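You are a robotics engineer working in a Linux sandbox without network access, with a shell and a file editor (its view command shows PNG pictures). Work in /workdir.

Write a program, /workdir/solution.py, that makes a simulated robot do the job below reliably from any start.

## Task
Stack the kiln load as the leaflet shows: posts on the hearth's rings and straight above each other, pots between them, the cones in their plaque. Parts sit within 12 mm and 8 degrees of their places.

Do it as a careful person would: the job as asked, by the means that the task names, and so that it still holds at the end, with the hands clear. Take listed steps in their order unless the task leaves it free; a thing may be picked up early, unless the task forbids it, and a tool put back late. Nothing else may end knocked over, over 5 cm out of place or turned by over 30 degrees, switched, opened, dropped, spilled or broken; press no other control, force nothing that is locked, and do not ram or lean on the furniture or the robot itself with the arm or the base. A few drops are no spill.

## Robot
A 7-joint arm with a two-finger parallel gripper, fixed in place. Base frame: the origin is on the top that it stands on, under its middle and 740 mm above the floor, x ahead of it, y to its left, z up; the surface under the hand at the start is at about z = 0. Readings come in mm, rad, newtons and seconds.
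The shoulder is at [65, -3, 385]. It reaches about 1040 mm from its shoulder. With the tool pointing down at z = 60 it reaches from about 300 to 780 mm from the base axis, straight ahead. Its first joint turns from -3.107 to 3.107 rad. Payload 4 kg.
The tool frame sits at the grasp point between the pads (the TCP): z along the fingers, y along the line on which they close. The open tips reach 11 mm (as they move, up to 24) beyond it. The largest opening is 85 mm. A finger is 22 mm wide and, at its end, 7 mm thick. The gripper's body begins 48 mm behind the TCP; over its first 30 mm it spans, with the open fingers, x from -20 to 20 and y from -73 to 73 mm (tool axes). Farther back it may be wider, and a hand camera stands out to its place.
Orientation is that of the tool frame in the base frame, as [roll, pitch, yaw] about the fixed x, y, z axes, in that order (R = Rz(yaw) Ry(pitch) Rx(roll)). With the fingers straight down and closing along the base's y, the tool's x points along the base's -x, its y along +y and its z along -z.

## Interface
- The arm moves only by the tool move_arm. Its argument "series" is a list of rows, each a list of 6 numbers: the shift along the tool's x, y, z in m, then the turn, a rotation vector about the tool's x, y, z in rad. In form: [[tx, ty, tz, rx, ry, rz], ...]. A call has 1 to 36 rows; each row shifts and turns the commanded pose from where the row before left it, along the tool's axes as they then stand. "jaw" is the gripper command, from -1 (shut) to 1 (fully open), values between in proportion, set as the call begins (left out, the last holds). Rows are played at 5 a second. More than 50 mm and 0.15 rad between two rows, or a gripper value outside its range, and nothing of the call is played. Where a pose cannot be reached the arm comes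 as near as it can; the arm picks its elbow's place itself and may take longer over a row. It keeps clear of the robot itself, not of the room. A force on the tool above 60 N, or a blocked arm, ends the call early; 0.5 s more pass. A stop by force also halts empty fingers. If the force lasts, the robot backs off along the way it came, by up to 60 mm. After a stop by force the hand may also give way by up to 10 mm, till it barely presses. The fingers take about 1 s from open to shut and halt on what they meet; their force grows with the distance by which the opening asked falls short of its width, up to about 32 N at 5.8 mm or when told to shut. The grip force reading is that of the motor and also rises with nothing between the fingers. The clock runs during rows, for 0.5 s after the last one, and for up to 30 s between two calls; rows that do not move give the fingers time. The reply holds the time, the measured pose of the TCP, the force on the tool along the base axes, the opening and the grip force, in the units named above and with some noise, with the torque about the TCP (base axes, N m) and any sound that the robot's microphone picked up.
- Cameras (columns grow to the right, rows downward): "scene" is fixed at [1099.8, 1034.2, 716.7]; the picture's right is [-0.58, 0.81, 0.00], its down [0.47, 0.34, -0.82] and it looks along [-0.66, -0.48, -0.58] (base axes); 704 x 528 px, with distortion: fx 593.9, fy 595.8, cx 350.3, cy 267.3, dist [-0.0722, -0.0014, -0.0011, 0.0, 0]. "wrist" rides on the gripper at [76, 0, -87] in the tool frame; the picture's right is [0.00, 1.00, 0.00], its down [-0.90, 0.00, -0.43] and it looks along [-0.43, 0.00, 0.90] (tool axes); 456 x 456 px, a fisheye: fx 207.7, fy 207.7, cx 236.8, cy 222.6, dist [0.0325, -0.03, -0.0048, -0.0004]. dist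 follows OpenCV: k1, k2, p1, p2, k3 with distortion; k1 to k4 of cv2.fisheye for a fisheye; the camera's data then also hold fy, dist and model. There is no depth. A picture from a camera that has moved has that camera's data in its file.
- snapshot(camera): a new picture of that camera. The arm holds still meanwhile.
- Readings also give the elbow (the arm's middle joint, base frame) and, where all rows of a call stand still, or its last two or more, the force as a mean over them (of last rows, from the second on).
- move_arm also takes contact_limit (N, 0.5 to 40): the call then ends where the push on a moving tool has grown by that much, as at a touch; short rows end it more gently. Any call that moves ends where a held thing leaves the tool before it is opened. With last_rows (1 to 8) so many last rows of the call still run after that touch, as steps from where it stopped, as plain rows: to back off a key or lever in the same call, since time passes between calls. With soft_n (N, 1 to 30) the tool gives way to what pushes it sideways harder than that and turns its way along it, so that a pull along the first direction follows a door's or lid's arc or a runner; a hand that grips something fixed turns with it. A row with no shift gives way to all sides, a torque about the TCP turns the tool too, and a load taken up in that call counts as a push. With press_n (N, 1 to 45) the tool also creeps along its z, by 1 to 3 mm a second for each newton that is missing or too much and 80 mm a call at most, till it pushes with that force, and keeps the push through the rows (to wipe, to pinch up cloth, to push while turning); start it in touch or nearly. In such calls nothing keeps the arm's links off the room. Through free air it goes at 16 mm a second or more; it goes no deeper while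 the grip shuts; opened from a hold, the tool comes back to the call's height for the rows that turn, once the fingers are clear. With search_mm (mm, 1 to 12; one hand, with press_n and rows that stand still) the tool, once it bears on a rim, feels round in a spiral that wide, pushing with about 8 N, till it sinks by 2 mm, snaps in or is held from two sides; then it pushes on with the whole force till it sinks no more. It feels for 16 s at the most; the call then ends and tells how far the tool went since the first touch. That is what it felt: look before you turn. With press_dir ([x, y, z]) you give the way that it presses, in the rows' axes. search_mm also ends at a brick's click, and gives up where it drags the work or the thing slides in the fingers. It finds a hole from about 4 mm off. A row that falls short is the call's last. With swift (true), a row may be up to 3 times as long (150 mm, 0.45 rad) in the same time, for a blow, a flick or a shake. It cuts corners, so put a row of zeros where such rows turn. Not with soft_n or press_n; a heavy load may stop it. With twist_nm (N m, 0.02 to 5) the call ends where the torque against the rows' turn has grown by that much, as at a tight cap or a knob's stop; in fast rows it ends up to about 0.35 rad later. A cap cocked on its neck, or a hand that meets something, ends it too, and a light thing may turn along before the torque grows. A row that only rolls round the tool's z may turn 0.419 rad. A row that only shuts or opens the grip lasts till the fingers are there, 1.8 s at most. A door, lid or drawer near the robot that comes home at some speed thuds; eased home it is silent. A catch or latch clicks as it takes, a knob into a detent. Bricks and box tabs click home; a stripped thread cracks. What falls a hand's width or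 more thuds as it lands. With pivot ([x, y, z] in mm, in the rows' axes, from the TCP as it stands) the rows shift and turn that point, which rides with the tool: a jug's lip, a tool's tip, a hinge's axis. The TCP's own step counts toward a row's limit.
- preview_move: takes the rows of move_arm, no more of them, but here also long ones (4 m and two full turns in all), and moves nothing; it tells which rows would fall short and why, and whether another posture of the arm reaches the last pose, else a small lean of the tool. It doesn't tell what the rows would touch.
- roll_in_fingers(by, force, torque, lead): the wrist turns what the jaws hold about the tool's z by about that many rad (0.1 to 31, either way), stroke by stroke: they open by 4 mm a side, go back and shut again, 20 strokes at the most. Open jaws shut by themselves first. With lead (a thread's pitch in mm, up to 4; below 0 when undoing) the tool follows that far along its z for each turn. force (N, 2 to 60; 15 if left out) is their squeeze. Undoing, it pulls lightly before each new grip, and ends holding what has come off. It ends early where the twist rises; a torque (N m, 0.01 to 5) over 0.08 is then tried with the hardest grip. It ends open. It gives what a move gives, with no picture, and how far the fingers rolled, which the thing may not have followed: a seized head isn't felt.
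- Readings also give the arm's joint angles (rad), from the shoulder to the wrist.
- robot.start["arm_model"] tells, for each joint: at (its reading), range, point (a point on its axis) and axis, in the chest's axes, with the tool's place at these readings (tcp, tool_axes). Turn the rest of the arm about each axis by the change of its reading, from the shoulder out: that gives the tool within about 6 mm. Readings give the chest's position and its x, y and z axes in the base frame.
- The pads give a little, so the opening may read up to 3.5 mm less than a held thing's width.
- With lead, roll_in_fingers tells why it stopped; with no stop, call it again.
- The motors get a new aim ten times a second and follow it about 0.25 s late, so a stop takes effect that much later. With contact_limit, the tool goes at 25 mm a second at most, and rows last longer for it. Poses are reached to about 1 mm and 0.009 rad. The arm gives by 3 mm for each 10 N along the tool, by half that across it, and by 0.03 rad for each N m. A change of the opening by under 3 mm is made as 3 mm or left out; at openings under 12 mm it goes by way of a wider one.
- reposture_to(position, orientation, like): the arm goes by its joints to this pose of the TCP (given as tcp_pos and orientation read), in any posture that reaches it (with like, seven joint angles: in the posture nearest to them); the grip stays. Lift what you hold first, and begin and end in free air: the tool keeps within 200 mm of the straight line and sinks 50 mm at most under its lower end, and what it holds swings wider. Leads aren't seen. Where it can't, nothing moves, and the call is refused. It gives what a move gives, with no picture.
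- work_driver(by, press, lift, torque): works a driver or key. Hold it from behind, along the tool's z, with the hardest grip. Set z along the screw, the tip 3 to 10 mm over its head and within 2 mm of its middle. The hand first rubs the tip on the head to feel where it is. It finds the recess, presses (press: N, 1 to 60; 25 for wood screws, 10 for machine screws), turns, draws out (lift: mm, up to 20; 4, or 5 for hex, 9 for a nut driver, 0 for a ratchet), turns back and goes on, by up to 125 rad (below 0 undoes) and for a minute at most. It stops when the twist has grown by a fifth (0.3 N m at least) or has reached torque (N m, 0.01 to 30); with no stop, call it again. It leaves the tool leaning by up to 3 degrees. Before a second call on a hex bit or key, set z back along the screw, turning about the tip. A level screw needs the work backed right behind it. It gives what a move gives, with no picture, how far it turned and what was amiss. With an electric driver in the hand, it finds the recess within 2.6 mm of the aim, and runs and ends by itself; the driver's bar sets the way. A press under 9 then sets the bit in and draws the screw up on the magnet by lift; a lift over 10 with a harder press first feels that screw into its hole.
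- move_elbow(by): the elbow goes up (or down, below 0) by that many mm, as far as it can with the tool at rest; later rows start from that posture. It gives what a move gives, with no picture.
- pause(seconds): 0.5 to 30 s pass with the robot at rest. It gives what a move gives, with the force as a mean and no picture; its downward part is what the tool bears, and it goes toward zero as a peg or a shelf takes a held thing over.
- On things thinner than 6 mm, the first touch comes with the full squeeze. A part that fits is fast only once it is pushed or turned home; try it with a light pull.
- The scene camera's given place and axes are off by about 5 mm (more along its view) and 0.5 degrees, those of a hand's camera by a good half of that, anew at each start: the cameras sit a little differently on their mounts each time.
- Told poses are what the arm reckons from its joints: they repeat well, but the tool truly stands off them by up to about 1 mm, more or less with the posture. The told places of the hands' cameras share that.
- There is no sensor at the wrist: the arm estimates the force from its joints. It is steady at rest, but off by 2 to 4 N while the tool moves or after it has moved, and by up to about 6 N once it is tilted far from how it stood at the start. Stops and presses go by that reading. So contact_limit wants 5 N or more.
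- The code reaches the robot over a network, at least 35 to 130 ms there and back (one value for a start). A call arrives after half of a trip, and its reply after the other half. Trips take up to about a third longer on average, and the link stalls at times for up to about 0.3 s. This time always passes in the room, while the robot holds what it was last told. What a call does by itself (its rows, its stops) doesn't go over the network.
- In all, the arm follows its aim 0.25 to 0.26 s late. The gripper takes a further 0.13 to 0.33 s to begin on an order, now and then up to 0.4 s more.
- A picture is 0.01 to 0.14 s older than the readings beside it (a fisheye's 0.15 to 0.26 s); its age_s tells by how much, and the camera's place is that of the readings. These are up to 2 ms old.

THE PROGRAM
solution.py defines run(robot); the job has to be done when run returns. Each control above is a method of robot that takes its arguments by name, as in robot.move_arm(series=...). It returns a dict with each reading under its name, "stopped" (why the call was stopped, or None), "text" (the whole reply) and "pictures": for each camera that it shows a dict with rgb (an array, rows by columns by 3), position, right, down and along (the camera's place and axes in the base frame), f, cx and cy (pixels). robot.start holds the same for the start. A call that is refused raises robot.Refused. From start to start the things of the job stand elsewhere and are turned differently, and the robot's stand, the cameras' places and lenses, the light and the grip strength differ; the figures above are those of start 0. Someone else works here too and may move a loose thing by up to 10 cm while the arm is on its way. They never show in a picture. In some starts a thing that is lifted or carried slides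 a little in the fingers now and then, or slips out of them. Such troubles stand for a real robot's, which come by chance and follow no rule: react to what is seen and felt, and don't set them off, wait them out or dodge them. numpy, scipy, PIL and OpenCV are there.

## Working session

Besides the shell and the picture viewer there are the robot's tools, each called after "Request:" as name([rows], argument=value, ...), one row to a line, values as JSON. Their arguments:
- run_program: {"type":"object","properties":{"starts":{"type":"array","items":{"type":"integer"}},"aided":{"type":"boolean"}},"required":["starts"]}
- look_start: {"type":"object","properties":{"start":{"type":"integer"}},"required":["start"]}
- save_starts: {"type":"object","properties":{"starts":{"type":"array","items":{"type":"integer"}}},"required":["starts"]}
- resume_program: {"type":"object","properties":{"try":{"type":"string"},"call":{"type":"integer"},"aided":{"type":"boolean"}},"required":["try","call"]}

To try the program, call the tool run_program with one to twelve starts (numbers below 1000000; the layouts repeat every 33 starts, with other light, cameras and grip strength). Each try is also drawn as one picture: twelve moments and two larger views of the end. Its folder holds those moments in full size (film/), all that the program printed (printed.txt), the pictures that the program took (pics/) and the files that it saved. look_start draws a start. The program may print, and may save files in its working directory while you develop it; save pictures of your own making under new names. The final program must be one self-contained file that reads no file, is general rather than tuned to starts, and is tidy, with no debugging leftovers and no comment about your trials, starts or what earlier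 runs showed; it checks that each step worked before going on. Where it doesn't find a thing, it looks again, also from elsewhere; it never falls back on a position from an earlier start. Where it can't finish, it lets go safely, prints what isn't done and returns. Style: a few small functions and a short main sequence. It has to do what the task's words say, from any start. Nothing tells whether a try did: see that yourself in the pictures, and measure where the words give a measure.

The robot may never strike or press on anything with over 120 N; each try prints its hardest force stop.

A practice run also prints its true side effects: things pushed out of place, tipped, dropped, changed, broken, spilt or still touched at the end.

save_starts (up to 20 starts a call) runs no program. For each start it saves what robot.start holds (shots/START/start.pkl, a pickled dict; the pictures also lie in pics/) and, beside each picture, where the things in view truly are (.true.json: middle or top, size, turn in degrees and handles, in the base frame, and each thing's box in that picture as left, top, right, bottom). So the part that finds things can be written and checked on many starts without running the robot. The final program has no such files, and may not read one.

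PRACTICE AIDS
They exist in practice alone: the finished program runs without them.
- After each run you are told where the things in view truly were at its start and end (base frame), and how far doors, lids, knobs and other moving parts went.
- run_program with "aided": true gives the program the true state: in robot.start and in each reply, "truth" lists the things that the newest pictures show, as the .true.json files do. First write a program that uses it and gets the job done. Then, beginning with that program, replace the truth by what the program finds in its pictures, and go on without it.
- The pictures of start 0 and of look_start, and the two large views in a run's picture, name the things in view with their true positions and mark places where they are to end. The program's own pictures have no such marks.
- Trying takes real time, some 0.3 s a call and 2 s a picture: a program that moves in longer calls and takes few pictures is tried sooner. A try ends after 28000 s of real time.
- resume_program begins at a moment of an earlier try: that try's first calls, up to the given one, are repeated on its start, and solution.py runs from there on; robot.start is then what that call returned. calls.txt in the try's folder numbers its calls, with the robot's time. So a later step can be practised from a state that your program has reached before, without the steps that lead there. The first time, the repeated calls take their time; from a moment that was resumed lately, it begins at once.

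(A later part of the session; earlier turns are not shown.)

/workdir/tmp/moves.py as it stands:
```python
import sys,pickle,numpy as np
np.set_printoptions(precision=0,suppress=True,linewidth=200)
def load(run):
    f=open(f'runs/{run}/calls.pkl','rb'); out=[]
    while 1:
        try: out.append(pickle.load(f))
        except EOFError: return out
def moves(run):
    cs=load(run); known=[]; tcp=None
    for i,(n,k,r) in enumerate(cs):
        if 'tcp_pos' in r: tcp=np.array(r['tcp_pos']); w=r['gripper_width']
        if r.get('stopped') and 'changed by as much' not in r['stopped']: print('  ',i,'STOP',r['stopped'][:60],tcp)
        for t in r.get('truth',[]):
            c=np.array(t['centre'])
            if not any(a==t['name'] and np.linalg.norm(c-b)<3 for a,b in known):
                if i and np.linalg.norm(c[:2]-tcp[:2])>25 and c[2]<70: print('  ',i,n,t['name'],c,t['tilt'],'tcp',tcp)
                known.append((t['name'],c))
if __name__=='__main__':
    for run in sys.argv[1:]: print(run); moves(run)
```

Request:
run_program(starts=[2,3,4,5,6,7,8,9,10,11,12,15], aided=true)

```text
start 2: the program crashed; ended at 685 s after 401 calls; force stops 0; side effects: none; picture: runs/015_start2/film.png
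truly, at the start (base frame, mm): tall kiln post middle [598.0, 325.0, 42.0], turned -180.0 degrees; sake cup middle [663.0, 325.0, 35.0], turned 180.0 degrees; tall kiln post middle [593.0, 420.0, 42.0], turned -91.0 degrees; sake cup middle [663.0, 407.0, 35.0], turned -180.0 degrees; tall kiln post middle [598.0, 475.0, 42.0], turned -180.0 degrees; sake cup middle [663.0, 489.0, 35.0], turned -180.0 degrees; round kiln shelf middle [800.0, 380.0, 56.0], turned -180.0 degrees; short kiln post middle [302.0, 325.0, 32.0], turned 180.0 degrees; sauce dish middle [183.0, 274.0, 21.0], turned -105.0 degrees; short kiln post middle [302.0, 400.0, 32.0], turned 180.0 degrees; sauce dish middle [417.0, 589.0, 26.0], turned -157.0 degrees; short kiln post middle [302.0, 475.0, 32.0], turned -180.0 degrees; sauce dish middle [132.0, 628.0, 20.0], turned 109.0 degrees; round kiln shelf middle [100.0, 380.0, 56.0], turned -180.0 degrees; bud vase middle [514.0, 570.0, 43.0], turned -67.0 degrees; bud vase middle [665.0, 572.0, 43.0], turned -116.0 degrees
truly, at the end (base frame, mm): tall kiln post middle [508.0, 434.0, 78.0], turned -91.0 degrees; sake cup middle [404.0, 376.0, 71.0], turned 120.0 degrees; tall kiln post middle [393.0, 434.0, 78.0], turned -180.0 degrees; round kiln shelf middle [451.0, 400.0, 112.0], turned -169.0 degrees; short kiln post middle [394.0, 434.0, 136.0], turned 150.0 degrees; sauce dish middle [404.0, 375.0, 130.0], turned 121.0 degrees; round kiln shelf middle [458.0, 402.0, 160.0], turned 24.0 degrees; bud vase middle [493.0, 373.0, 195.0], turned -67.0 degrees; bud vase middle [408.0, 374.0, 195.0], turned -131.0 degrees; cone plaque middle [450.0, 444.0, 172.0], turned -180.0 degrees; yellow witness cone middle [485.0, 448.0, 204.0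], turned 179.0 degrees; orange witness cone middle [449.0, 448.0, 204.0], turned 180.0 degrees; purple witness cone middle [412.0, 448.0, 204.0], turned 180.0 degrees; kiln hearth middle [450.0, 400.0, 30.0], turned -180.0 degrees; kiln ware board middle [450.0, 450.0, 26.0], turned -180.0 degrees; kiln leaflet middle [449.0, 132.0, 133.0], turned 174.0 degrees
Traceback (most recent call last):
  File "solution.py", line 1065, in run
    build(bench)
    ~~~~~^^^^^^^
  File "solution.py", line 1049, in build
    bench.take_stock(bench.survey(LOOKOUTS[0][1::-1]))
    ~~~~~~~~~~~~~~~~^^^^^^^^^^^^^^^^^^^^^^^^^^^^^^^^^^
  File "solution.py", line 882, in take_stock
    self.things = [thing for thing in self.things if thing not in loose and refit(thing, self.showing(thing, views))]
                                                                            ~~~~~^^^^^^^^^^^^^^^^^^^^^^^^^^^^^^^^^^^
  File "solution.py", line 784, in refit
    seen = best_fit(thing.kind, guesses, views, freedom(thing.kind) if thing.upright else freedom(thing.kind, 2, 0.1))
  File "solution.py", line 418, in best_fit
    adjust([thing], views, free, frame, reaches=(5, 5, 4, 3, 2, 1.5))
    ~~~~~~^^^^^^^^^^^^^^^^^^^^^^^^^^^^^^^^^^^^^^^^^^^^^^^^^^^^^^^^^^^
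  File "solution.py", line 351, in adjust
    views[0].camera.offset = views[0].camera.offset @ moves[0]
                             ~~~~~^^^
IndexError: list index out of range

start 3: the program crashed; ended at 729 s after 425 calls; force stops 0; side effects: none; picture: runs/015_start3/film.png
truly, at the start (base frame, mm): tall kiln post middle [498.0, 325.0, 42.0], turned -180.0 degrees; sake cup middle [563.0, 325.0, 35.0], turned 180.0 degrees; tall kiln post middle [498.0, 400.0, 42.0], turned -180.0 degrees; sake cup middle [567.0, 468.0, 35.0], turned -13.0 degrees; tall kiln post middle [498.0, 475.0, 42.0], turned -180.0 degrees; sake cup middle [628.0, 250.0, 23.0], turned 175.0 degrees; round kiln shelf middle [700.0, 380.0, 56.0], turned -180.0 degrees; short kiln post middle [202.0, 325.0, 32.0], turned 180.0 degrees; sauce dish middle [111.0, 326.0, 26.0], turned 93.0 degrees; short kiln post middle [202.0, 400.0, 32.0], turned 180.0 degrees; sauce dish middle [137.0, 407.0, 26.0], turned -180.0 degrees; short kiln post middle [202.0, 475.0, 32.0], turned -180.0 degrees; sauce dish middle [282.0, 590.0, 26.0], turned -83.0 degrees; round kiln shelf middle [0.0, 380.0, 56.0], turned -180.0 degrees; bud vase middle [569.0, 600.0, 43.0], turned -134.0 degrees; bud vase middle [725.0, 561.0, 43.0], turned -36.0 degrees
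truly, at the end (base frame, mm): tall kiln post middle [293.0, 434.0, 78.0], turned -165.0 degrees; sake cup middle [305.0, 374.0, 71.0], turned 31.0 degrees; round kiln shelf middle [354.0, 400.0, 112.0], turned 101.0 degrees; short kiln post middle [293.0, 436.0, 136.0], turned 150.0 degrees; sauce dish middle [305.0, 375.0, 130.0], turned 150.0 degrees; round kiln shelf middle [353.0, 400.0, 160.0], turned 8.0 degrees; bud vase middle [395.0, 373.0, 195.0], turned -150.0 degrees; bud vase middle [306.0, 374.0, 195.0], turned 84.0 degrees; cone plaque middle [349.0, 444.0, 172.0], turned 180.0 degrees; yellow witness cone middle [381.0, 443.0, 204.0], turned -60.0 degrees; orange witness cone middle [348.0, 447.0, 204.0], turned 180.0 degrees; purple witness cone middle [312.0, 447.0, 204.0], turned -180.0 degrees; kiln hearth middle [350.0, 400.0, 30.0], turned -180.0 degrees; kiln ware board middle [350.0, 450.0, 26.0], turned 180.0 degrees; kiln leaflet middle [345.0, 126.0, 133.0], turned 172.0 degrees
Looking again: stopped in row 5: the held thing left the tool; the commanded pose is now the measured one.
Traceback (most recent call last):
  File "solution.py", line 1065, in run
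    build(bench)
    ~~~~~^^^^^^^
  File "solution.py", line 1049, in build
    bench.take_stock(bench.survey(LOOKOUTS[0][1::-1]))
    ~~~~~~~~~~~~~~~~^^^^^^^^^^^^^^^^^^^^^^^^^^^^^^^^^^
  File "solution.py", line 882, in take_stock
    self.things = [thing for thing in self.things if thing not in loose and refit(thing, self.showing(thing, views))]
                                                                            ~~~~~^^^^^^^^^^^^^^^^^^^^^^^^^^^^^^^^^^^
  File "solution.py", line 784, in refit
    seen = best_fit(thing.kind, guesses, views, freedom(thing.kind) if thing.upright else freedom(thing.kind, 2, 0.1))
  File "solution.py", line 418, in best_fit
    adjust([thing], views, free, frame, reaches=(5, 5, 4, 3, 2, 1.5))
    ~~~~~~^^^^^^^^^^^^^^^^^^^^^^^^^^^^^^^^^^^^^^^^^^^^^^^^^^^^^^^^^^^
  File "solution.py", line 351, in adjust
    views[0].camera.offset = views[0].camera.offset @ moves[0]
                             ~~~~~^^^
IndexError: list index out of range

start 4: the program crashed; ended at 359 s after 207 calls; force stops 0; side effects: none; picture: runs/015_start4/film.png
truly, at the start (base frame, mm): tall kiln post middle [591.0, 242.0, 42.0], turned 73.0 degrees; sake cup middle [663.0, 225.0, 35.0], turned -180.0 degrees; tall kiln post middle [608.0, 289.0, 42.0], turned 164.0 degrees; sake cup middle [663.0, 307.0, 35.0], turned -180.0 degrees; tall kiln post middle [604.0, 366.0, 42.0], turned -178.0 degrees; sake cup middle [663.0, 389.0, 35.0], turned -180.0 degrees; round kiln shelf middle [800.0, 280.0, 56.0], turned -180.0 degrees; short kiln post middle [302.0, 225.0, 32.0], turned 180.0 degrees; sauce dish middle [228.0, 194.0, 26.0], turned 81.0 degrees; short kiln post middle [302.0, 300.0, 32.0], turned 180.0 degrees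; sauce dish middle [237.0, 307.0, 26.0], turned -180.0 degrees; short kiln post middle [302.0, 375.0, 32.0], turned -180.0 degrees; sauce dish middle [378.0, 487.0, 26.0], turned 94.0 degrees; round kiln shelf middle [100.0, 280.0, 56.0], turned -180.0 degrees; bud vase middle [635.0, 497.0, 43.0], turned 140.0 degrees; bud vase middle [806.0, 423.0, 43.0], turned -52.0 degrees
truly, at the end (base frame, mm): tall kiln post middle [509.0, 334.0, 78.0], turned 88.0 degrees; sake cup middle [496.0, 274.0, 71.0], turned 150.0 degrees; round kiln shelf middle [454.0, 301.0, 112.0], turned 159.0 degrees; short kiln post middle [285.0, 228.0, 32.0], turned -179.0 degrees; sauce dish middle [228.0, 194.0, 26.0], turned 81.0 degrees; short kiln post middle [509.0, 334.0, 136.0], turned 150.0 degrees; sauce dish middle [237.0, 307.0, 26.0], turned 180.0 degrees; short kiln post middle [451.0, 234.0, 136.0], turned 150.0 degrees; sauce dish middle [378.0, 487.0, 26.0], turned 94.0 degrees; round kiln shelf middle [100.0, 280.0, 56.0], turned 180.0 degrees; bud vase middle [635.0, 497.0, 43.0], turned 140.0 degrees; bud vase middle [806.0, 423.0, 43.0], turned -52.0 degrees; cone plaque middle [285.0, 465.0, 20.0], turned 180.0 degrees; yellow witness cone middle [45.0, 436.0, 42.0], turned -144.0 degrees; orange witness cone middle [175.0, 443.0, 42.0], turned 180.0 degrees; purple witness cone middle [120.0, 443.0, 42.0], turned 180.0 degrees
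Looking again: stopped in row 3: the force on the tool changed by as much as was asked; the commanded pose now lies on the row's line, as far along as the tool got.
Traceback (most recent call last):
  File "solution.py", line 1045, in build
    if pick_up(bench, move):
       ~~~~~~~^^^^^^^^^^^^^
  File "solution.py", line 960, in pick_up
    arm.go(grasp, step=5, contact_limit=10)
    ~~~~~~^^^^^^^^^^^^^^^^^^^^^^^^^^^^^^^^^
  File "solution.py", line 593, in go
    self.confirm(self.play(through([self.pose, *goals], step), **options))
    ~~~~~~~~~~~~^^^^^^^^^^^^^^^^^^^^^^^^^^^^^^^^^^^^^^^^^^^^^^^^^^^^^^^^^^
  File "solution.py", line 589, in confirm
    raise Trouble(stopped or "the arm fell short")
<run_path>.Trouble: stopped in row 3: the force on the tool changed by as much as was asked; the commanded pose now lies on the row's line, as far along as the tool got

During handling of the above exception, another exception occurred:

Traceback (most recent call last):
  File "solution.py", line 1065, in run
    build(bench)
    ~~~~~^^^^^^^
  File "solution.py", line 1055, in build
    bench.account_for_all()
    ~~~~~~~~~~~~~~~~~~~~~^^
  File "solution.py", line 894, in account_for_all
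    self.take_stock(views)
    ~~~~~~~~~~~~~~~^^^^^^^
  File "solution.py", line 882, in take_stock
    self.things = [thing for thing in self.things if thing not in loose and refit(thing, self.showing(thing, views))]
                                                                            ~~~~~^^^^^^^^^^^^^^^^^^^^^^^^^^^^^^^^^^^
  File "solution.py", line 784, in refit
    seen = best_fit(thing.kind, guesses, views, freedom(thing.kind) if thing.upright else freedom(thing.kind, 2, 0.1))
  File "solution.py", line 418, in best_fit
    adjust([thing], views, free, frame, reaches=(5, 5, 4, 3, 2, 1.5))
    ~~~~~~^^^^^^^^^^^^^^^^^^^^^^^^^^^^^^^^^^^^^^^^^^^^^^^^^^^^^^^^^^^
  File "solution.py", line 351, in adjust
    views[0].camera.offset = views[0].camera.offset @ moves[0]
                             ~~~~~^^^
IndexError: list index out of range

start 5: the program crashed; ended at 687 s after 405 calls; force stops 0; side effects: none; picture: runs/015_start5/film.png
truly, at the start (base frame, mm): tall kiln post middle [598.0, 325.0, 42.0], turned -180.0 degrees; sake cup middle [663.0, 302.0, 35.0], turned -114.0 degrees; tall kiln post middle [598.0, 400.0, 42.0], turned -180.0 degrees; sake cup middle [663.0, 407.0, 35.0], turned 180.0 degrees; tall kiln post middle [598.0, 475.0, 42.0], turned -180.0 degrees; sake cup middle [663.0, 489.0, 35.0], turned 180.0 degrees; round kiln shelf middle [800.0, 380.0, 56.0], turned -180.0 degrees; short kiln post middle [302.0, 325.0, 32.0], turned 180.0 degrees; sauce dish middle [167.0, 273.0, 20.0], turned -8.0 degrees; short kiln post middle [302.0, 400.0, 32.0], turned 180.0 degrees; sauce dish middle [237.0, 407.0, 26.0], turned -180.0 degrees; short kiln post middle [302.0, 475.0, 32.0], turned 180.0 degrees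; sauce dish middle [237.0, 489.0, 26.0], turned -180.0 degrees; round kiln shelf middle [100.0, 380.0, 56.0], turned -180.0 degrees; bud vase middle [681.0, 595.0, 43.0], turned 82.0 degrees; bud vase middle [531.0, 593.0, 43.0], turned -49.0 degrees
truly, at the end (base frame, mm): sake cup middle [450.0, 454.0, 71.0], turned -99.0 degrees; tall kiln post middle [507.0, 435.0, 78.0], turned -165.0 degrees; sake cup middle [405.0, 375.0, 71.0], turned 121.0 degrees; tall kiln post middle [392.0, 435.0, 78.0], turned -180.0 degrees; round kiln shelf middle [451.0, 401.0, 112.0], turned -165.0 degrees; short kiln post middle [394.0, 434.0, 136.0], turned 150.0 degrees; short kiln post middle [508.0, 435.0, 136.0], turned 120.0 degrees; sauce dish middle [405.0, 375.0, 130.0], turned 165.0 degrees; sauce dish middle [450.0, 455.0, 130.0], turned -150.0 degrees; round kiln shelf middle [450.0, 402.0, 160.0], turned 27.0 degrees; bud vase middle [407.0, 374.0, 195.0], turned 35.0 degrees; bud vase middle [495.0, 374.0, 195.0], turned -65.0 degrees; cone plaque middle [451.0, 446.0, 172.0], turned 0.0 degrees; yellow witness cone middle [487.0, 448.0, 204.0], turned -179.0 degrees; orange witness cone middle [451.0, 449.0, 204.0], turned -180.0 degrees; purple witness cone middle [415.0, 448.0, 204.0], turned 180.0 degrees
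Traceback (most recent call last):
  File "solution.py", line 1065, in run
    build(bench)
    ~~~~~^^^^^^^
  File "solution.py", line 1049, in build
    bench.take_stock(bench.survey(LOOKOUTS[0][1::-1]))
    ~~~~~~~~~~~~~~~~^^^^^^^^^^^^^^^^^^^^^^^^^^^^^^^^^^
  File "solution.py", line 882, in take_stock
    self.things = [thing for thing in self.things if thing not in loose and refit(thing, self.showing(thing, views))]
                                                                            ~~~~~^^^^^^^^^^^^^^^^^^^^^^^^^^^^^^^^^^^
  File "solution.py", line 784, in refit
    seen = best_fit(thing.kind, guesses, views, freedom(thing.kind) if thing.upright else freedom(thing.kind, 2, 0.1))
  File "solution.py", line 418, in best_fit
    adjust([thing], views, free, frame, reaches=(5, 5, 4, 3, 2, 1.5))
    ~~~~~~^^^^^^^^^^^^^^^^^^^^^^^^^^^^^^^^^^^^^^^^^^^^^^^^^^^^^^^^^^^
  File "solution.py", line 351, in adjust
    views[0].camera.offset = views[0].camera.offset @ moves[0]
                             ~~~~~^^^
IndexError: list index out of range

start 6: the program crashed; ended at 715 s after 401 calls; force stops 0; side effects: none; picture: runs/015_start6/film.png
truly, at the start (base frame, mm): tall kiln post middle [598.0, 325.0, 42.0], turned -180.0 degrees; sake cup middle [663.0, 325.0, 35.0], turned 180.0 degrees; tall kiln post middle [598.0, 400.0, 42.0], turned -180.0 degrees; sake cup middle [663.0, 407.0, 35.0], turned -180.0 degrees; tall kiln post middle [598.0, 475.0, 42.0], turned -180.0 degrees; sake cup middle [663.0, 489.0, 35.0], turned -180.0 degrees; round kiln shelf middle [800.0, 380.0, 56.0], turned -180.0 degrees; short kiln post middle [302.0, 325.0, 32.0], turned 180.0 degrees; sauce dish middle [237.0, 325.0, 26.0], turned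 -180.0 degrees; short kiln post middle [302.0, 400.0, 32.0], turned 180.0 degrees; sauce dish middle [237.0, 407.0, 26.0], turned -180.0 degrees; short kiln post middle [302.0, 475.0, 32.0], turned -180.0 degrees; sauce dish middle [474.0, 593.0, 26.0], turned 145.0 degrees; round kiln shelf middle [100.0, 380.0, 56.0], turned -180.0 degrees; bud vase middle [651.0, 567.0, 43.0], turned -166.0 degrees; bud vase middle [823.0, 599.0, 43.0], turned 9.0 degrees
truly, at the end (base frame, mm): sake cup middle [450.0, 454.0, 71.0], turned -165.0 degrees; tall kiln post middle [507.0, 435.0, 78.0], turned -165.0 degrees; sake cup middle [495.0, 375.0, 71.0], turned 180.0 degrees; round kiln shelf middle [452.0, 400.0, 112.0], turned -166.0 degrees; sauce dish middle [495.0, 375.0, 130.0], turned 150.0 degrees; short kiln post middle [508.0, 434.0, 136.0], turned 165.0 degrees; sauce dish middle [450.0, 454.0, 130.0], turned 165.0 degrees; round kiln shelf middle [448.0, 403.0, 160.0], turned 26.0 degrees; bud vase middle [495.0, 375.0, 195.0], turned -180.0 degrees; bud vase middle [404.0, 376.0, 195.0], turned 86.0 degrees; cone plaque middle [451.0, 445.0, 172.0], turned 180.0 degrees; yellow witness cone middle [486.0, 448.0, 204.0], turned 180.0 degrees; orange witness cone middle [450.0, 448.0, 204.0], turned 180.0 degrees; purple witness cone middle [129.0, 551.0, 42.0], turned 113.0 degrees; kiln hearth middle [450.0, 400.0, 30.0], turned -180.0 degrees; kiln ware board middle [450.0, 450.0, 26.0], turned -180.0 degrees
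Looking again: a yellow cone has moved.
Traceback (most recent call last):
  File "solution.py", line 1046, in build
    set_down(bench, move)
    ~~~~~~~~^^^^^^^^^^^^^
  File "solution.py", line 1021, in set_down
    bench.check(view)
    ~~~~~~~~~~~^^^^^^
  File "solution.py", line 903, in check
    raise Trouble(f"a {thing.kind.name} has moved")
<run_path>.Trouble: a yellow cone has moved

During handling of the above exception, another exception occurred:

Traceback (most recent call last):
  File "solution.py", line 1065, in run
    build(bench)
    ~~~~~^^^^^^^
  File "solution.py", line 1055, in build
    bench.account_for_all()
    ~~~~~~~~~~~~~~~~~~~~~^^
  File "solution.py", line 894, in account_for_all
    self.take_stock(views)
    ~~~~~~~~~~~~~~~^^^^^^^
  File "solution.py", line 882, in take_stock
    self.things = [thing for thing in self.things if thing not in loose and refit(thing, self.showing(thing, views))]
                                                                            ~~~~~^^^^^^^^^^^^^^^^^^^^^^^^^^^^^^^^^^^
  File "solution.py", line 784, in refit
    seen = best_fit(thing.kind, guesses, views, freedom(thing.kind) if thing.upright else freedom(thing.kind, 2, 0.1))
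  File "solution.py", line 418, in best_fit
    adjust([thing], views, free, frame, reaches=(5, 5, 4, 3, 2, 1.5))
    ~~~~~~^^^^^^^^^^^^^^^^^^^^^^^^^^^^^^^^^^^^^^^^^^^^^^^^^^^^^^^^^^^
  File "solution.py", line 351, in adjust
    views[0].camera.offset = views[0].camera.offset @ moves[0]
                             ~~~~~^^^
IndexError: list index out of range

start 7: the program crashed; ended at 756 s after 427 calls; force stops 0; side effects: none; picture: runs/015_start7/film.png
truly, at the start (base frame, mm): tall kiln post middle [598.0, 325.0, 42.0], turned -180.0 degrees; sake cup middle [663.0, 325.0, 35.0], turned 180.0 degrees; tall kiln post middle [607.0, 395.0, 42.0], turned -150.0 degrees; sake cup middle [663.0, 407.0, 35.0], turned -180.0 degrees; tall kiln post middle [598.0, 475.0, 42.0], turned -180.0 degrees; sake cup middle [663.0, 489.0, 35.0], turned -180.0 degrees; round kiln shelf middle [800.0, 380.0, 56.0], turned -180.0 degrees; short kiln post middle [307.0, 316.0, 32.0], turned 133.0 degrees; sauce dish middle [216.0, 330.0, 26.0], turned 53.0 degrees; short kiln post middle [302.0, 400.0, 32.0], turned 180.0 degrees; sauce dish middle [237.0, 407.0, 26.0], turned -180.0 degrees; short kiln post middle [302.0, 475.0, 32.0], turned -180.0 degrees; sauce dish middle [237.0, 489.0, 26.0], turned -180.0 degrees; round kiln shelf middle [100.0, 380.0, 56.0], turned -180.0 degrees; bud vase middle [572.0, 587.0, 43.0], turned -34.0 degrees; bud vase middle [655.0, 591.0, 43.0], turned -163.0 degrees
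truly, at the end (base frame, mm): sake cup middle [405.0, 375.0, 71.0], turned 120.0 degrees; tall kiln post middle [393.0, 435.0, 78.0], turned -165.0 degrees; round kiln shelf middle [450.0, 402.0, 112.0], turned 162.0 degrees; short kiln post middle [393.0, 435.0, 136.0], turned 118.0 degrees; sauce dish middle [405.0, 375.0, 130.0], turned 165.0 degrees; round kiln shelf middle [452.0, 401.0, 160.0], turned 24.0 degrees; bud vase middle [495.0, 374.0, 195.0], turned -50.0 degrees; bud vase middle [406.0, 375.0, 195.0], turned -119.0 degrees; cone plaque middle [449.0, 445.0, 172.0], turned -180.0 degrees; yellow witness cone middle [486.0, 445.0, 204.0], turned 60.0 degrees; orange witness cone middle [449.0, 449.0, 204.0], turned 180.0 degrees; purple witness cone middle [413.0, 448.0, 204.0], turned -180.0 degrees; kiln hearth middle [450.0, 400.0, 30.0], turned -180.0 degrees; kiln ware board middle [450.0, 450.0, 26.0], turned -180.0 degrees; kiln leaflet middle [491.0, 113.0, 133.0], turned -178.0 degrees
Looking again: stopped in row 4: the held thing left the tool; the commanded pose is now the measured one.
Traceback (most recent call last):
  File "solution.py", line 1065, in run
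    build(bench)
    ~~~~~^^^^^^^
  File "solution.py", line 1049, in build
    bench.take_stock(bench.survey(LOOKOUTS[0][1::-1]))
    ~~~~~~~~~~~~~~~~^^^^^^^^^^^^^^^^^^^^^^^^^^^^^^^^^^
  File "solution.py", line 882, in take_stock
    self.things = [thing for thing in self.things if thing not in loose and refit(thing, self.showing(thing, views))]
                                                                            ~~~~~^^^^^^^^^^^^^^^^^^^^^^^^^^^^^^^^^^^
  File "solution.py", line 784, in refit
    seen = best_fit(thing.kind, guesses, views, freedom(thing.kind) if thing.upright else freedom(thing.kind, 2, 0.1))
  File "solution.py", line 418, in best_fit
    adjust([thing], views, free, frame, reaches=(5, 5, 4, 3, 2, 1.5))
    ~~~~~~^^^^^^^^^^^^^^^^^^^^^^^^^^^^^^^^^^^^^^^^^^^^^^^^^^^^^^^^^^^
  File "solution.py", line 351, in adjust
    views[0].camera.offset = views[0].camera.offset @ moves[0]
                             ~~~~~^^^
IndexError: list index out of range

start 8: the program crashed; ended at 423 s after 245 calls; force stops 0; side effects: none; picture: runs/015_start8/film.png
truly, at the start (base frame, mm): tall kiln post middle [598.0, 325.0, 42.0], turned -180.0 degrees; sake cup middle [663.0, 325.0, 35.0], turned 180.0 degrees; tall kiln post middle [598.0, 400.0, 42.0], turned -180.0 degrees; sake cup middle [663.0, 407.0, 35.0], turned -180.0 degrees; tall kiln post middle [598.0, 475.0, 42.0], turned -180.0 degrees; sake cup middle [663.0, 489.0, 35.0], turned -180.0 degrees; round kiln shelf middle [800.0, 380.0, 56.0], turned -180.0 degrees; short kiln post middle [302.0, 325.0, 32.0], turned 180.0 degrees; sauce dish middle [237.0, 325.0, 26.0], turned -180.0 degrees; short kiln post middle [302.0, 400.0, 32.0], turned 180.0 degrees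; sauce dish middle [238.0, 469.0, 26.0], turned -68.0 degrees; short kiln post middle [302.0, 475.0, 32.0], turned -180.0 degrees; sauce dish middle [402.0, 581.0, 26.0], turned 22.0 degrees; round kiln shelf middle [100.0, 380.0, 56.0], turned -180.0 degrees; bud vase middle [685.0, 562.0, 43.0], turned -81.0 degrees; bud vase middle [563.0, 575.0, 43.0], turned -9.0 degrees
truly, at the end (base frame, mm): tall kiln post middle [508.0, 434.0, 78.0], turned -180.0 degrees; tall kiln post middle [393.0, 434.0, 78.0], turned -165.0 degrees; sake cup middle [496.0, 374.0, 71.0], turned 180.0 degrees; round kiln shelf middle [452.0, 400.0, 112.0], turned -169.0 degrees; short kiln post middle [392.0, 434.0, 136.0], turned 150.0 degrees; sauce dish middle [237.0, 325.0, 26.0], turned -180.0 degrees; short kiln post middle [450.0, 334.0, 136.0], turned 165.0 degrees; sauce dish middle [448.0, 453.0, 130.0], turned -38.0 degrees; short kiln post middle [508.0, 433.0, 136.0], turned 164.0 degrees; sauce dish middle [479.0, 551.0, 26.0], turned 16.0 degrees; round kiln shelf middle [100.0, 380.0, 56.0], turned -180.0 degrees; bud vase middle [685.0, 562.0, 43.0], turned -81.0 degrees; bud vase middle [563.0, 575.0, 43.0], turned -9.0 degrees; cone plaque middle [285.0, 575.0, 20.0], turned -91.0 degrees; yellow witness cone middle [65.0, 543.0, 42.0], turned -180.0 degrees; orange witness cone middle [168.0, 537.0, 42.0], turned 142.0 degrees
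Looking again: the fingers missed the dish.
Traceback (most recent call last):
  File "solution.py", line 1045, in build
    if pick_up(bench, move):
       ~~~~~~~^^^^^^^^^^^^^
  File "solution.py", line 965, in pick_up
    raise Trouble(f"the fingers missed the {thing.kind.name}")
<run_path>.Trouble: the fingers missed the dish

During handling of the above exception, another exception occurred:

Traceback (most recent call last):
  File "solution.py", line 1065, in run
    build(bench)
    ~~~~~^^^^^^^
  File "solution.py", line 1055, in build
    bench.account_for_all()
    ~~~~~~~~~~~~~~~~~~~~~^^
  File "solution.py", line 894, in account_for_all
    self.take_stock(views)
    ~~~~~~~~~~~~~~~^^^^^^^
  File "solution.py", line 882, in take_stock
    self.things = [thing for thing in self.things if thing not in loose and refit(thing, self.showing(thing, views))]
                                                                            ~~~~~^^^^^^^^^^^^^^^^^^^^^^^^^^^^^^^^^^^
  File "solution.py", line 784, in refit
    seen = best_fit(thing.kind, guesses, views, freedom(thing.kind) if thing.upright else freedom(thing.kind, 2, 0.1))
  File "solution.py", line 418, in best_fit
    adjust([thing], views, free, frame, reaches=(5, 5, 4, 3, 2, 1.5))
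    ~~~~~~^^^^^^^^^^^^^^^^^^^^^^^^^^^^^^^^^^^^^^^^^^^^^^^^^^^^^^^^^^^
  File "solution.py", line 351, in adjust
    views[0].camera.offset = views[0].camera.offset @ moves[0]
                             ~~~~~^^^
IndexError: list index out of range

start 9: the program crashed; ended at 654 s after 396 calls; force stops 0; side effects: none; picture: runs/015_start9/film.png
truly, at the start (base frame, mm): tall kiln post middle [598.0, 325.0, 42.0], turned -180.0 degrees; sake cup middle [663.0, 325.0, 35.0], turned 180.0 degrees; tall kiln post middle [598.0, 400.0, 42.0], turned -180.0 degrees; sake cup middle [663.0, 407.0, 35.0], turned -180.0 degrees; tall kiln post middle [598.0, 475.0, 42.0], turned -180.0 degrees; sake cup middle [663.0, 489.0, 35.0], turned -180.0 degrees; round kiln shelf middle [800.0, 380.0, 56.0], turned -180.0 degrees; short kiln post middle [302.0, 325.0, 32.0], turned 180.0 degrees; sauce dish middle [193.0, 287.0, 26.0], turned -83.0 degrees; short kiln post middle [302.0, 400.0, 32.0], turned 180.0 degrees; sauce dish middle [390.0, 596.0, 26.0], turned 107.0 degrees; short kiln post middle [302.0, 475.0, 32.0], turned -180.0 degrees; sauce dish middle [237.0, 489.0, 26.0], turned -180.0 degrees; round kiln shelf middle [100.0, 380.0, 56.0], turned -180.0 degrees; bud vase middle [505.0, 571.0, 43.0], turned -13.0 degrees; bud vase middle [645.0, 611.0, 43.0], turned 38.0 degrees
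truly, at the end (base frame, mm): tall kiln post middle [509.0, 434.0, 78.0], turned -164.0 degrees; sake cup middle [405.0, 375.0, 71.0], turned 121.0 degrees; tall kiln post middle [394.0, 434.0, 78.0], turned -180.0 degrees; round kiln shelf middle [452.0, 401.0, 112.0], turned -165.0 degrees; short kiln post middle [394.0, 435.0, 136.0], turned 150.0 degrees; sauce dish middle [405.0, 376.0, 130.0], turned 150.0 degrees; round kiln shelf middle [452.0, 403.0, 160.0], turned 24.0 degrees; bud vase middle [494.0, 373.0, 195.0], turned -13.0 degrees; bud vase middle [407.0, 374.0, 195.0], turned 6.0 degrees; cone plaque middle [452.0, 444.0, 172.0], turned 180.0 degrees; yellow witness cone middle [485.0, 442.0, 204.0], turned -60.0 degrees; orange witness cone middle [452.0, 446.0, 204.0], turned -180.0 degrees; purple witness cone middle [416.0, 447.0, 204.0], turned -177.0 degrees; kiln hearth middle [450.0, 400.0, 30.0], turned -180.0 degrees; kiln ware board middle [450.0, 450.0, 26.0], turned -180.0 degrees; kiln leaflet middle [446.0, 111.0, 133.0], turned 176.0 degrees
Traceback (most recent call last):
  File "solution.py", line 1065, in run
    build(bench)
    ~~~~~^^^^^^^
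  File "solution.py", line 1049, in build
    bench.take_stock(bench.survey(LOOKOUTS[0][1::-1]))
    ~~~~~~~~~~~~~~~~^^^^^^^^^^^^^^^^^^^^^^^^^^^^^^^^^^
  File "solution.py", line 882, in take_stock
    self.things = [thing for thing in self.things if thing not in loose and refit(thing, self.showing(thing, views))]
                                                                            ~~~~~^^^^^^^^^^^^^^^^^^^^^^^^^^^^^^^^^^^
  File "solution.py", line 784, in refit
    seen = best_fit(thing.kind, guesses, views, freedom(thing.kind) if thing.upright else freedom(thing.kind, 2, 0.1))
  File "solution.py", line 418, in best_fit
    adjust([thing], views, free, frame, reaches=(5, 5, 4, 3, 2, 1.5))
    ~~~~~~^^^^^^^^^^^^^^^^^^^^^^^^^^^^^^^^^^^^^^^^^^^^^^^^^^^^^^^^^^^
  File "solution.py", line 351, in adjust
    views[0].camera.offset = views[0].camera.offset @ moves[0]
                             ~~~~~^^^
IndexError: list index out of range

start 10: the program crashed; ended at 742 s after 427 calls; force stops 0; side effects: none; picture: runs/015_start10/film.png
truly, at the start (base frame, mm): tall kiln post middle [598.0, 325.0, 42.0], turned -180.0 degrees; sake cup middle [663.0, 325.0, 35.0], turned 180.0 degrees; tall kiln post middle [598.0, 400.0, 42.0], turned -180.0 degrees; sake cup middle [663.0, 407.0, 35.0], turned -180.0 degrees; tall kiln post middle [598.0, 475.0, 42.0], turned -180.0 degrees; sake cup middle [663.0, 489.0, 35.0], turned -180.0 degrees; round kiln shelf middle [800.0, 380.0, 56.0], turned -180.0 degrees; short kiln post middle [302.0, 325.0, 32.0], turned 180.0 degrees; sauce dish middle [237.0, 325.0, 26.0], turned -180.0 degrees; short kiln post middle [290.0, 409.0, 32.0], turned -1.0 degrees; sauce dish middle [237.0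, 407.0, 26.0], turned -180.0 degrees; short kiln post middle [302.0, 475.0, 32.0], turned -180.0 degrees; sauce dish middle [431.0, 589.0, 26.0], turned -112.0 degrees; round kiln shelf middle [100.0, 380.0, 56.0], turned -180.0 degrees; bud vase middle [549.0, 579.0, 43.0], turned -54.0 degrees; bud vase middle [694.0, 559.0, 43.0], turned -4.0 degrees
truly, at the end (base frame, mm): sake cup middle [404.0, 374.0, 71.0], turned -136.0 degrees; tall kiln post middle [393.0, 435.0, 78.0], turned -180.0 degrees; round kiln shelf middle [449.0, 400.0, 112.0], turned 123.0 degrees; short kiln post middle [392.0, 434.0, 136.0], turned 150.0 degrees; sauce dish middle [405.0, 374.0, 130.0], turned 165.0 degrees; round kiln shelf middle [451.0, 399.0, 160.0], turned 27.0 degrees; bud vase middle [495.0, 373.0, 195.0], turned -68.0 degrees; bud vase middle [405.0, 374.0, 195.0], turned 41.0 degrees; cone plaque middle [450.0, 443.0, 172.0], turned 180.0 degrees; yellow witness cone middle [488.0, 442.0, 204.0], turned 60.0 degrees; orange witness cone middle [449.0, 445.0, 204.0], turned 180.0 degrees; purple witness cone middle [414.0, 447.0, 204.0], turned 180.0 degrees; kiln hearth middle [450.0, 400.0, 30.0], turned -180.0 degrees; kiln leaflet middle [403.0, 160.0, 133.0], turned -179.0 degrees; kiln ware board middle [450.0, 450.0, 26.0], turned 180.0 degrees
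Looking again: the fingers missed the cup.
Traceback (most recent call last):
  File "solution.py", line 1065, in run
    build(bench)
    ~~~~~^^^^^^^
  File "solution.py", line 1049, in build
    bench.take_stock(bench.survey(LOOKOUTS[0][1::-1]))
    ~~~~~~~~~~~~~~~~^^^^^^^^^^^^^^^^^^^^^^^^^^^^^^^^^^
  File "solution.py", line 882, in take_stock
    self.things = [thing for thing in self.things if thing not in loose and refit(thing, self.showing(thing, views))]
                                                                            ~~~~~^^^^^^^^^^^^^^^^^^^^^^^^^^^^^^^^^^^
  File "solution.py", line 784, in refit
    seen = best_fit(thing.kind, guesses, views, freedom(thing.kind) if thing.upright else freedom(thing.kind, 2, 0.1))
  File "solution.py", line 418, in best_fit
    adjust([thing], views, free, frame, reaches=(5, 5, 4, 3, 2, 1.5))
    ~~~~~~^^^^^^^^^^^^^^^^^^^^^^^^^^^^^^^^^^^^^^^^^^^^^^^^^^^^^^^^^^^
  File "solution.py", line 351, in adjust
    views[0].camera.offset = views[0].camera.offset @ moves[0]
                             ~~~~~^^^
IndexError: list index out of range

start 11: the program crashed; ended at 731 s after 406 calls; force stops 0; side effects: none; picture: runs/015_start11/film.png
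truly, at the start (base frame, mm): tall kiln post middle [598.0, 325.0, 42.0], turned -180.0 degrees; sake cup middle [664.0, 295.0, 35.0], turned 171.0 degrees; tall kiln post middle [598.0, 400.0, 42.0], turned -180.0 degrees; sake cup middle [663.0, 407.0, 35.0], turned -180.0 degrees; tall kiln post middle [598.0, 475.0, 42.0], turned -180.0 degrees; sake cup middle [663.0, 489.0, 35.0], turned -180.0 degrees; round kiln shelf middle [800.0, 380.0, 56.0], turned -180.0 degrees; short kiln post middle [302.0, 325.0, 32.0], turned 180.0 degrees; sauce dish middle [223.0, 305.0, 26.0], turned -84.0 degrees; short kiln post middle [302.0, 400.0, 32.0], turned 180.0 degrees; sauce dish middle [237.0, 407.0, 26.0], turned -180.0 degrees; short kiln post middle [302.0, 475.0, 32.0], turned 180.0 degrees; sauce dish middle [189.0, 610.0, 26.0], turned -7.0 degrees; round kiln shelf middle [100.0, 380.0, 56.0], turned -180.0 degrees; bud vase middle [693.0, 595.0, 43.0], turned 88.0 degrees; bud vase middle [818.0, 525.0, 43.0], turned -55.0 degrees
truly, at the end (base frame, mm): sake cup middle [450.0, 455.0, 71.0], turned -174.0 degrees; sake cup middle [403.0, 375.0, 71.0], turned 126.0 degrees; tall kiln post middle [392.0, 436.0, 78.0], turned -165.0 degrees; round kiln shelf middle [451.0, 401.0, 112.0], turned -166.0 degrees; short kiln post middle [392.0, 435.0, 136.0], turned 150.0 degrees; sauce dish middle [403.0, 375.0, 130.0], turned -37.0 degrees; round kiln shelf middle [447.0, 401.0, 160.0], turned 23.0 degrees; bud vase middle [493.0, 376.0, 195.0], turned 119.0 degrees; bud vase middle [403.0, 377.0, 195.0], turned 19.0 degrees; cone plaque middle [449.0, 445.0, 172.0], turned 0.0 degrees; yellow witness cone middle [485.0, 449.0, 204.0], turned 179.0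 degrees; orange witness cone middle [448.0, 449.0, 204.0], turned 180.0 degrees; purple witness cone middle [414.0, 449.0, 204.0], turned -180.0 degrees; kiln hearth middle [450.0, 400.0, 30.0], turned 180.0 degrees; kiln ware board middle [450.0, 450.0, 26.0], turned -180.0 degrees; kiln leaflet middle [438.0, 108.0, 133.0], turned 173.0 degrees
Traceback (most recent call last):
  File "solution.py", line 1065, in run
    build(bench)
    ~~~~~^^^^^^^
  File "solution.py", line 1049, in build
    bench.take_stock(bench.survey(LOOKOUTS[0][1::-1]))
    ~~~~~~~~~~~~~~~~^^^^^^^^^^^^^^^^^^^^^^^^^^^^^^^^^^
  File "solution.py", line 882, in take_stock
    self.things = [thing for thing in self.things if thing not in loose and refit(thing, self.showing(thing, views))]
                                                                            ~~~~~^^^^^^^^^^^^^^^^^^^^^^^^^^^^^^^^^^^
  File "solution.py", line 784, in refit
    seen = best_fit(thing.kind, guesses, views, freedom(thing.kind) if thing.upright else freedom(thing.kind, 2, 0.1))
  File "solution.py", line 418, in best_fit
    adjust([thing], views, free, frame, reaches=(5, 5, 4, 3, 2, 1.5))
    ~~~~~~^^^^^^^^^^^^^^^^^^^^^^^^^^^^^^^^^^^^^^^^^^^^^^^^^^^^^^^^^^^
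  File "solution.py", line 351, in adjust
    views[0].camera.offset = views[0].camera.offset @ moves[0]
                             ~~~~~^^^
IndexError: list index out of range

start 12: the program crashed; ended at 552 s after 314 calls; force stops 0; side effects: none; picture: runs/015_start12/film.png
truly, at the start (base frame, mm): tall kiln post middle [598.0, 325.0, 42.0], turned -180.0 degrees; sake cup middle [665.0, 306.0, 35.0], turned 127.0 degrees; tall kiln post middle [598.0, 400.0, 42.0], turned -180.0 degrees; sake cup middle [656.0, 389.0, 35.0], turned 67.0 degrees; tall kiln post middle [606.0, 483.0, 42.0], turned 143.0 degrees; sake cup middle [663.0, 489.0, 35.0], turned -180.0 degrees; round kiln shelf middle [800.0, 380.0, 56.0], turned -180.0 degrees; short kiln post middle [302.0, 325.0, 32.0], turned 180.0 degrees; sauce dish middle [237.0, 325.0, 26.0], turned -180.0 degrees; short kiln post middle [302.0, 400.0, 32.0], turned 180.0 degrees; sauce dish middle [184.0, 604.0, 26.0], turned -160.0 degrees; short kiln post middle [287.0, 490.0, 32.0], turned -130.0 degrees; sauce dish middle [389.0, 585.0, 26.0], turned -36.0 degrees; round kiln shelf middle [100.0, 380.0, 56.0], turned -180.0 degrees; bud vase middle [627.0, 569.0, 43.0], turned -66.0 degrees; bud vase middle [835.0, 602.0, 43.0], turned 2.0 degrees
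truly, at the end (base frame, mm): tall kiln post middle [508.0, 435.0, 78.0], turned -165.0 degrees; sake cup middle [494.0, 375.0, 71.0], turned 175.0 degrees; round kiln shelf middle [451.0, 401.0, 112.0], turned -165.0 degrees; sauce dish middle [450.0, 454.0, 130.0], turned -18.0 degrees; round kiln shelf middle [472.0, 376.0, 160.0], turned 25.0 degrees; bud vase middle [627.0, 569.0, 43.0], turned -65.0 degrees; bud vase middle [835.0, 602.0, 43.0], turned 2.0 degrees; cone plaque middle [285.0, 565.0, 20.0], turned -180.0 degrees; yellow witness cone middle [65.0, 543.0, 42.0], turned -180.0 degrees; orange witness cone middle [175.0, 543.0, 42.0], turned -180.0 degrees; purple witness cone middle [120.0, 543.0, 42.0], turned -180.0 degrees; kiln hearth middle [450.0, 400.0, 30.0], turned -180.0 degrees; kiln ware board middle [450.0, 450.0, 26.0], turned -180.0 degrees; kiln leaflet middle [436.0, 147.0, 133.0], turned 177.0 degrees
Looking again: the shelf is not held as it should be.
Traceback (most recent call last):
  File "solution.py", line 1045, in build
    if pick_up(bench, move):
       ~~~~~~~^^^^^^^^^^^^^
  File "solution.py", line 970, in pick_up
    raise Trouble(f"the {thing.kind.name} is not held as it should be")
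<run_path>.Trouble: the shelf is not held as it should be

During handling of the above exception, another exception occurred:

Traceback (most recent call last):
  File "solution.py", line 1065, in run
    build(bench)
    ~~~~~^^^^^^^
  File "solution.py", line 1055, in build
    bench.account_for_all()
    ~~~~~~~~~~~~~~~~~~~~~^^
  File "solution.py", line 894, in account_for_all
    self.take_stock(views)
    ~~~~~~~~~~~~~~~^^^^^^^
  File "solution.py", line 882, in take_stock
    self.things = [thing for thing in self.things if thing not in loose and refit(thing, self.showing(thing, views))]
                                                                            ~~~~~^^^^^^^^^^^^^^^^^^^^^^^^^^^^^^^^^^^
  File "solution.py", line 784, in refit
    seen = best_fit(thing.kind, guesses, views, freedom(thing.kind) if thing.upright else freedom(thing.kind, 2, 0.1))
  File "solution.py", line 418, in best_fit
    adjust([thing], views, free, frame, reaches=(5, 5, 4, 3, 2, 1.5))
    ~~~~~~^^^^^^^^^^^^^^^^^^^^^^^^^^^^^^^^^^^^^^^^^^^^^^^^^^^^^^^^^^^
  File "solution.py", line 351, in adjust
    views[0].camera.offset = views[0].camera.offset @ moves[0]
                             ~~~~~^^^
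IndexError: list index out of range

start 15: the program crashed; ended at 690 s after 402 calls; force stops 0; side effects: none; picture: runs/015_start15/film.png
truly, at the start (base frame, mm): tall kiln post middle [582.0, -264.0, 42.0], turned 135.0 degrees; sake cup middle [618.0, -309.0, 35.0], turned 17.0 degrees; tall kiln post middle [635.0, -210.0, 42.0], turned 135.0 degrees; sake cup middle [686.0, -251.0, 35.0], turned 135.0 degrees; tall kiln post middle [702.0, -144.0, 42.0], turned -96.0 degrees; sake cup middle [744.0, -193.0, 35.0], turned 135.0 degrees; round kiln shelf middle [764.0, -367.0, 56.0], turned 135.0 degrees; short kiln post middle [373.0, -54.0, 32.0], turned 135.0 degrees; sauce dish middle [374.0, 43.0, 26.0], turned 12.0 degrees; short kiln post middle [426.0, -1.0, 32.0], turned 135.0 degrees; sauce dish middle [389.0, 306.0, 26.0], turned 135.0 degrees; short kiln post middle [479.0, 52.0, 32.0], turned 135.0 degrees; sauce dish middle [443.0, 108.0, 26.0], turned 135.0 degrees; round kiln shelf middle [269.0, 127.0, 56.0], turned 135.0 degrees; bud vase middle [810.0, -121.0, 43.0], turned 37.0 degrees; bud vase middle [897.0, -232.0, 43.0], turned 42.0 degrees
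truly, at the end (base frame, mm): tall kiln post middle [515.0, -42.0, 78.0], turned 150.0 degrees; sake cup middle [569.0, -69.0, 71.0], turned 31.0 degrees; sake cup middle [480.0, -92.0, 71.0], turned 135.0 degrees; round kiln shelf middle [533.0, -110.0, 112.0], turned 108.0 degrees; short kiln post middle [514.0, -42.0, 136.0], turned 120.0 degrees; sauce dish middle [480.0, -92.0, 130.0], turned 105.0 degrees; round kiln shelf middle [532.0, -107.0, 160.0], turned -34.0 degrees; bud vase middle [543.0, -157.0, 195.0], turned 23.0 degrees; bud vase middle [480.0, -96.0, 195.0], turned -3.0 degrees; cone plaque middle [563.0, -77.0, 172.0], turned 135.0 degrees; yellow witness cone middle [591.0, -101.0, 204.0], turned 134.0 degrees; orange witness cone middle [561.0, -77.0, 204.0], turned -105.0 degrees; purple witness cone middle [539.0, -49.0, 204.0], turned 135.0 degrees; kiln hearth middle [530.0, -106.0, 30.0], turned 135.0 degrees; kiln ware board middle [566.0, -70.0, 26.0], turned 135.0 degrees; kiln leaflet middle [361.0, -285.0, 133.0], turned 134.0 degrees
Traceback (most recent call last):
  File "solution.py", line 1065, in run
    build(bench)
    ~~~~~^^^^^^^
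  File "solution.py", line 1049, in build
    bench.take_stock(bench.survey(LOOKOUTS[0][1::-1]))
    ~~~~~~~~~~~~~~~~^^^^^^^^^^^^^^^^^^^^^^^^^^^^^^^^^^
  File "solution.py", line 882, in take_stock
    self.things = [thing for thing in self.things if thing not in loose and refit(thing, self.showing(thing, views))]
                                                                            ~~~~~^^^^^^^^^^^^^^^^^^^^^^^^^^^^^^^^^^^
  File "solution.py", line 784, in refit
    seen = best_fit(thing.kind, guesses, views, freedom(thing.kind) if thing.upright else freedom(thing.kind, 2, 0.1))
  File "solution.py", line 418, in best_fit
    adjust([thing], views, free, frame, reaches=(5, 5, 4, 3, 2, 1.5))
    ~~~~~~^^^^^^^^^^^^^^^^^^^^^^^^^^^^^^^^^^^^^^^^^^^^^^^^^^^^^^^^^^^
  File "solution.py", line 351, in adjust
    views[0].camera.offset = views[0].camera.offset @ moves[0]
                             ~~~~~^^^
IndexError: list index out of range
```

```bash
cd /workdir; grep -n "TROUBLE" runs/015_*/log.txt | cut -c1-200; python3 tmp/moves.py $(ls runs | grep ^015_)
```

```text
runs/015_start10/log.txt:126:TROUBLE the fingers missed the cup 96
runs/015_start12/log.txt:250:TROUBLE the shelf is not held as it should be 292
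runs/015_start3/log.txt:128:TROUBLE stopped in row 5: the held thing left the tool; the commanded pose is now the measured one 96
runs/015_start4/log.txt:173:TROUBLE stopped in row 3: the force on the tool changed by as much as was asked; the commanded pose now lies on the row's line, as far along as the tool got 190
runs/015_start6/log.txt:298:TROUBLE a yellow cone has moved 384
runs/015_start7/log.txt:176:TROUBLE stopped in row 4: the held thing left the tool; the commanded pose is now the measured one 115
runs/015_start8/log.txt:196:TROUBLE the fingers missed the dish 228
015_start10
   93 move_arm sake cup [603. 434.  35.] 0 tcp [653. 407.  76.]
015_start11
015_start12
015_start15
015_start2
015_start3
   96 STOP stopped in row 5: the held thing left the tool; the commande [628. 250.  70.]
015_start4
015_start5
015_start6
015_start7
   115 STOP stopped in row 4: the held thing left the tool; the commande [662. 488. 138.]
015_start8
   225 move_arm sauce dish [479. 551.  26.] 0 tcp [402. 580.  67.]
015_start9
```

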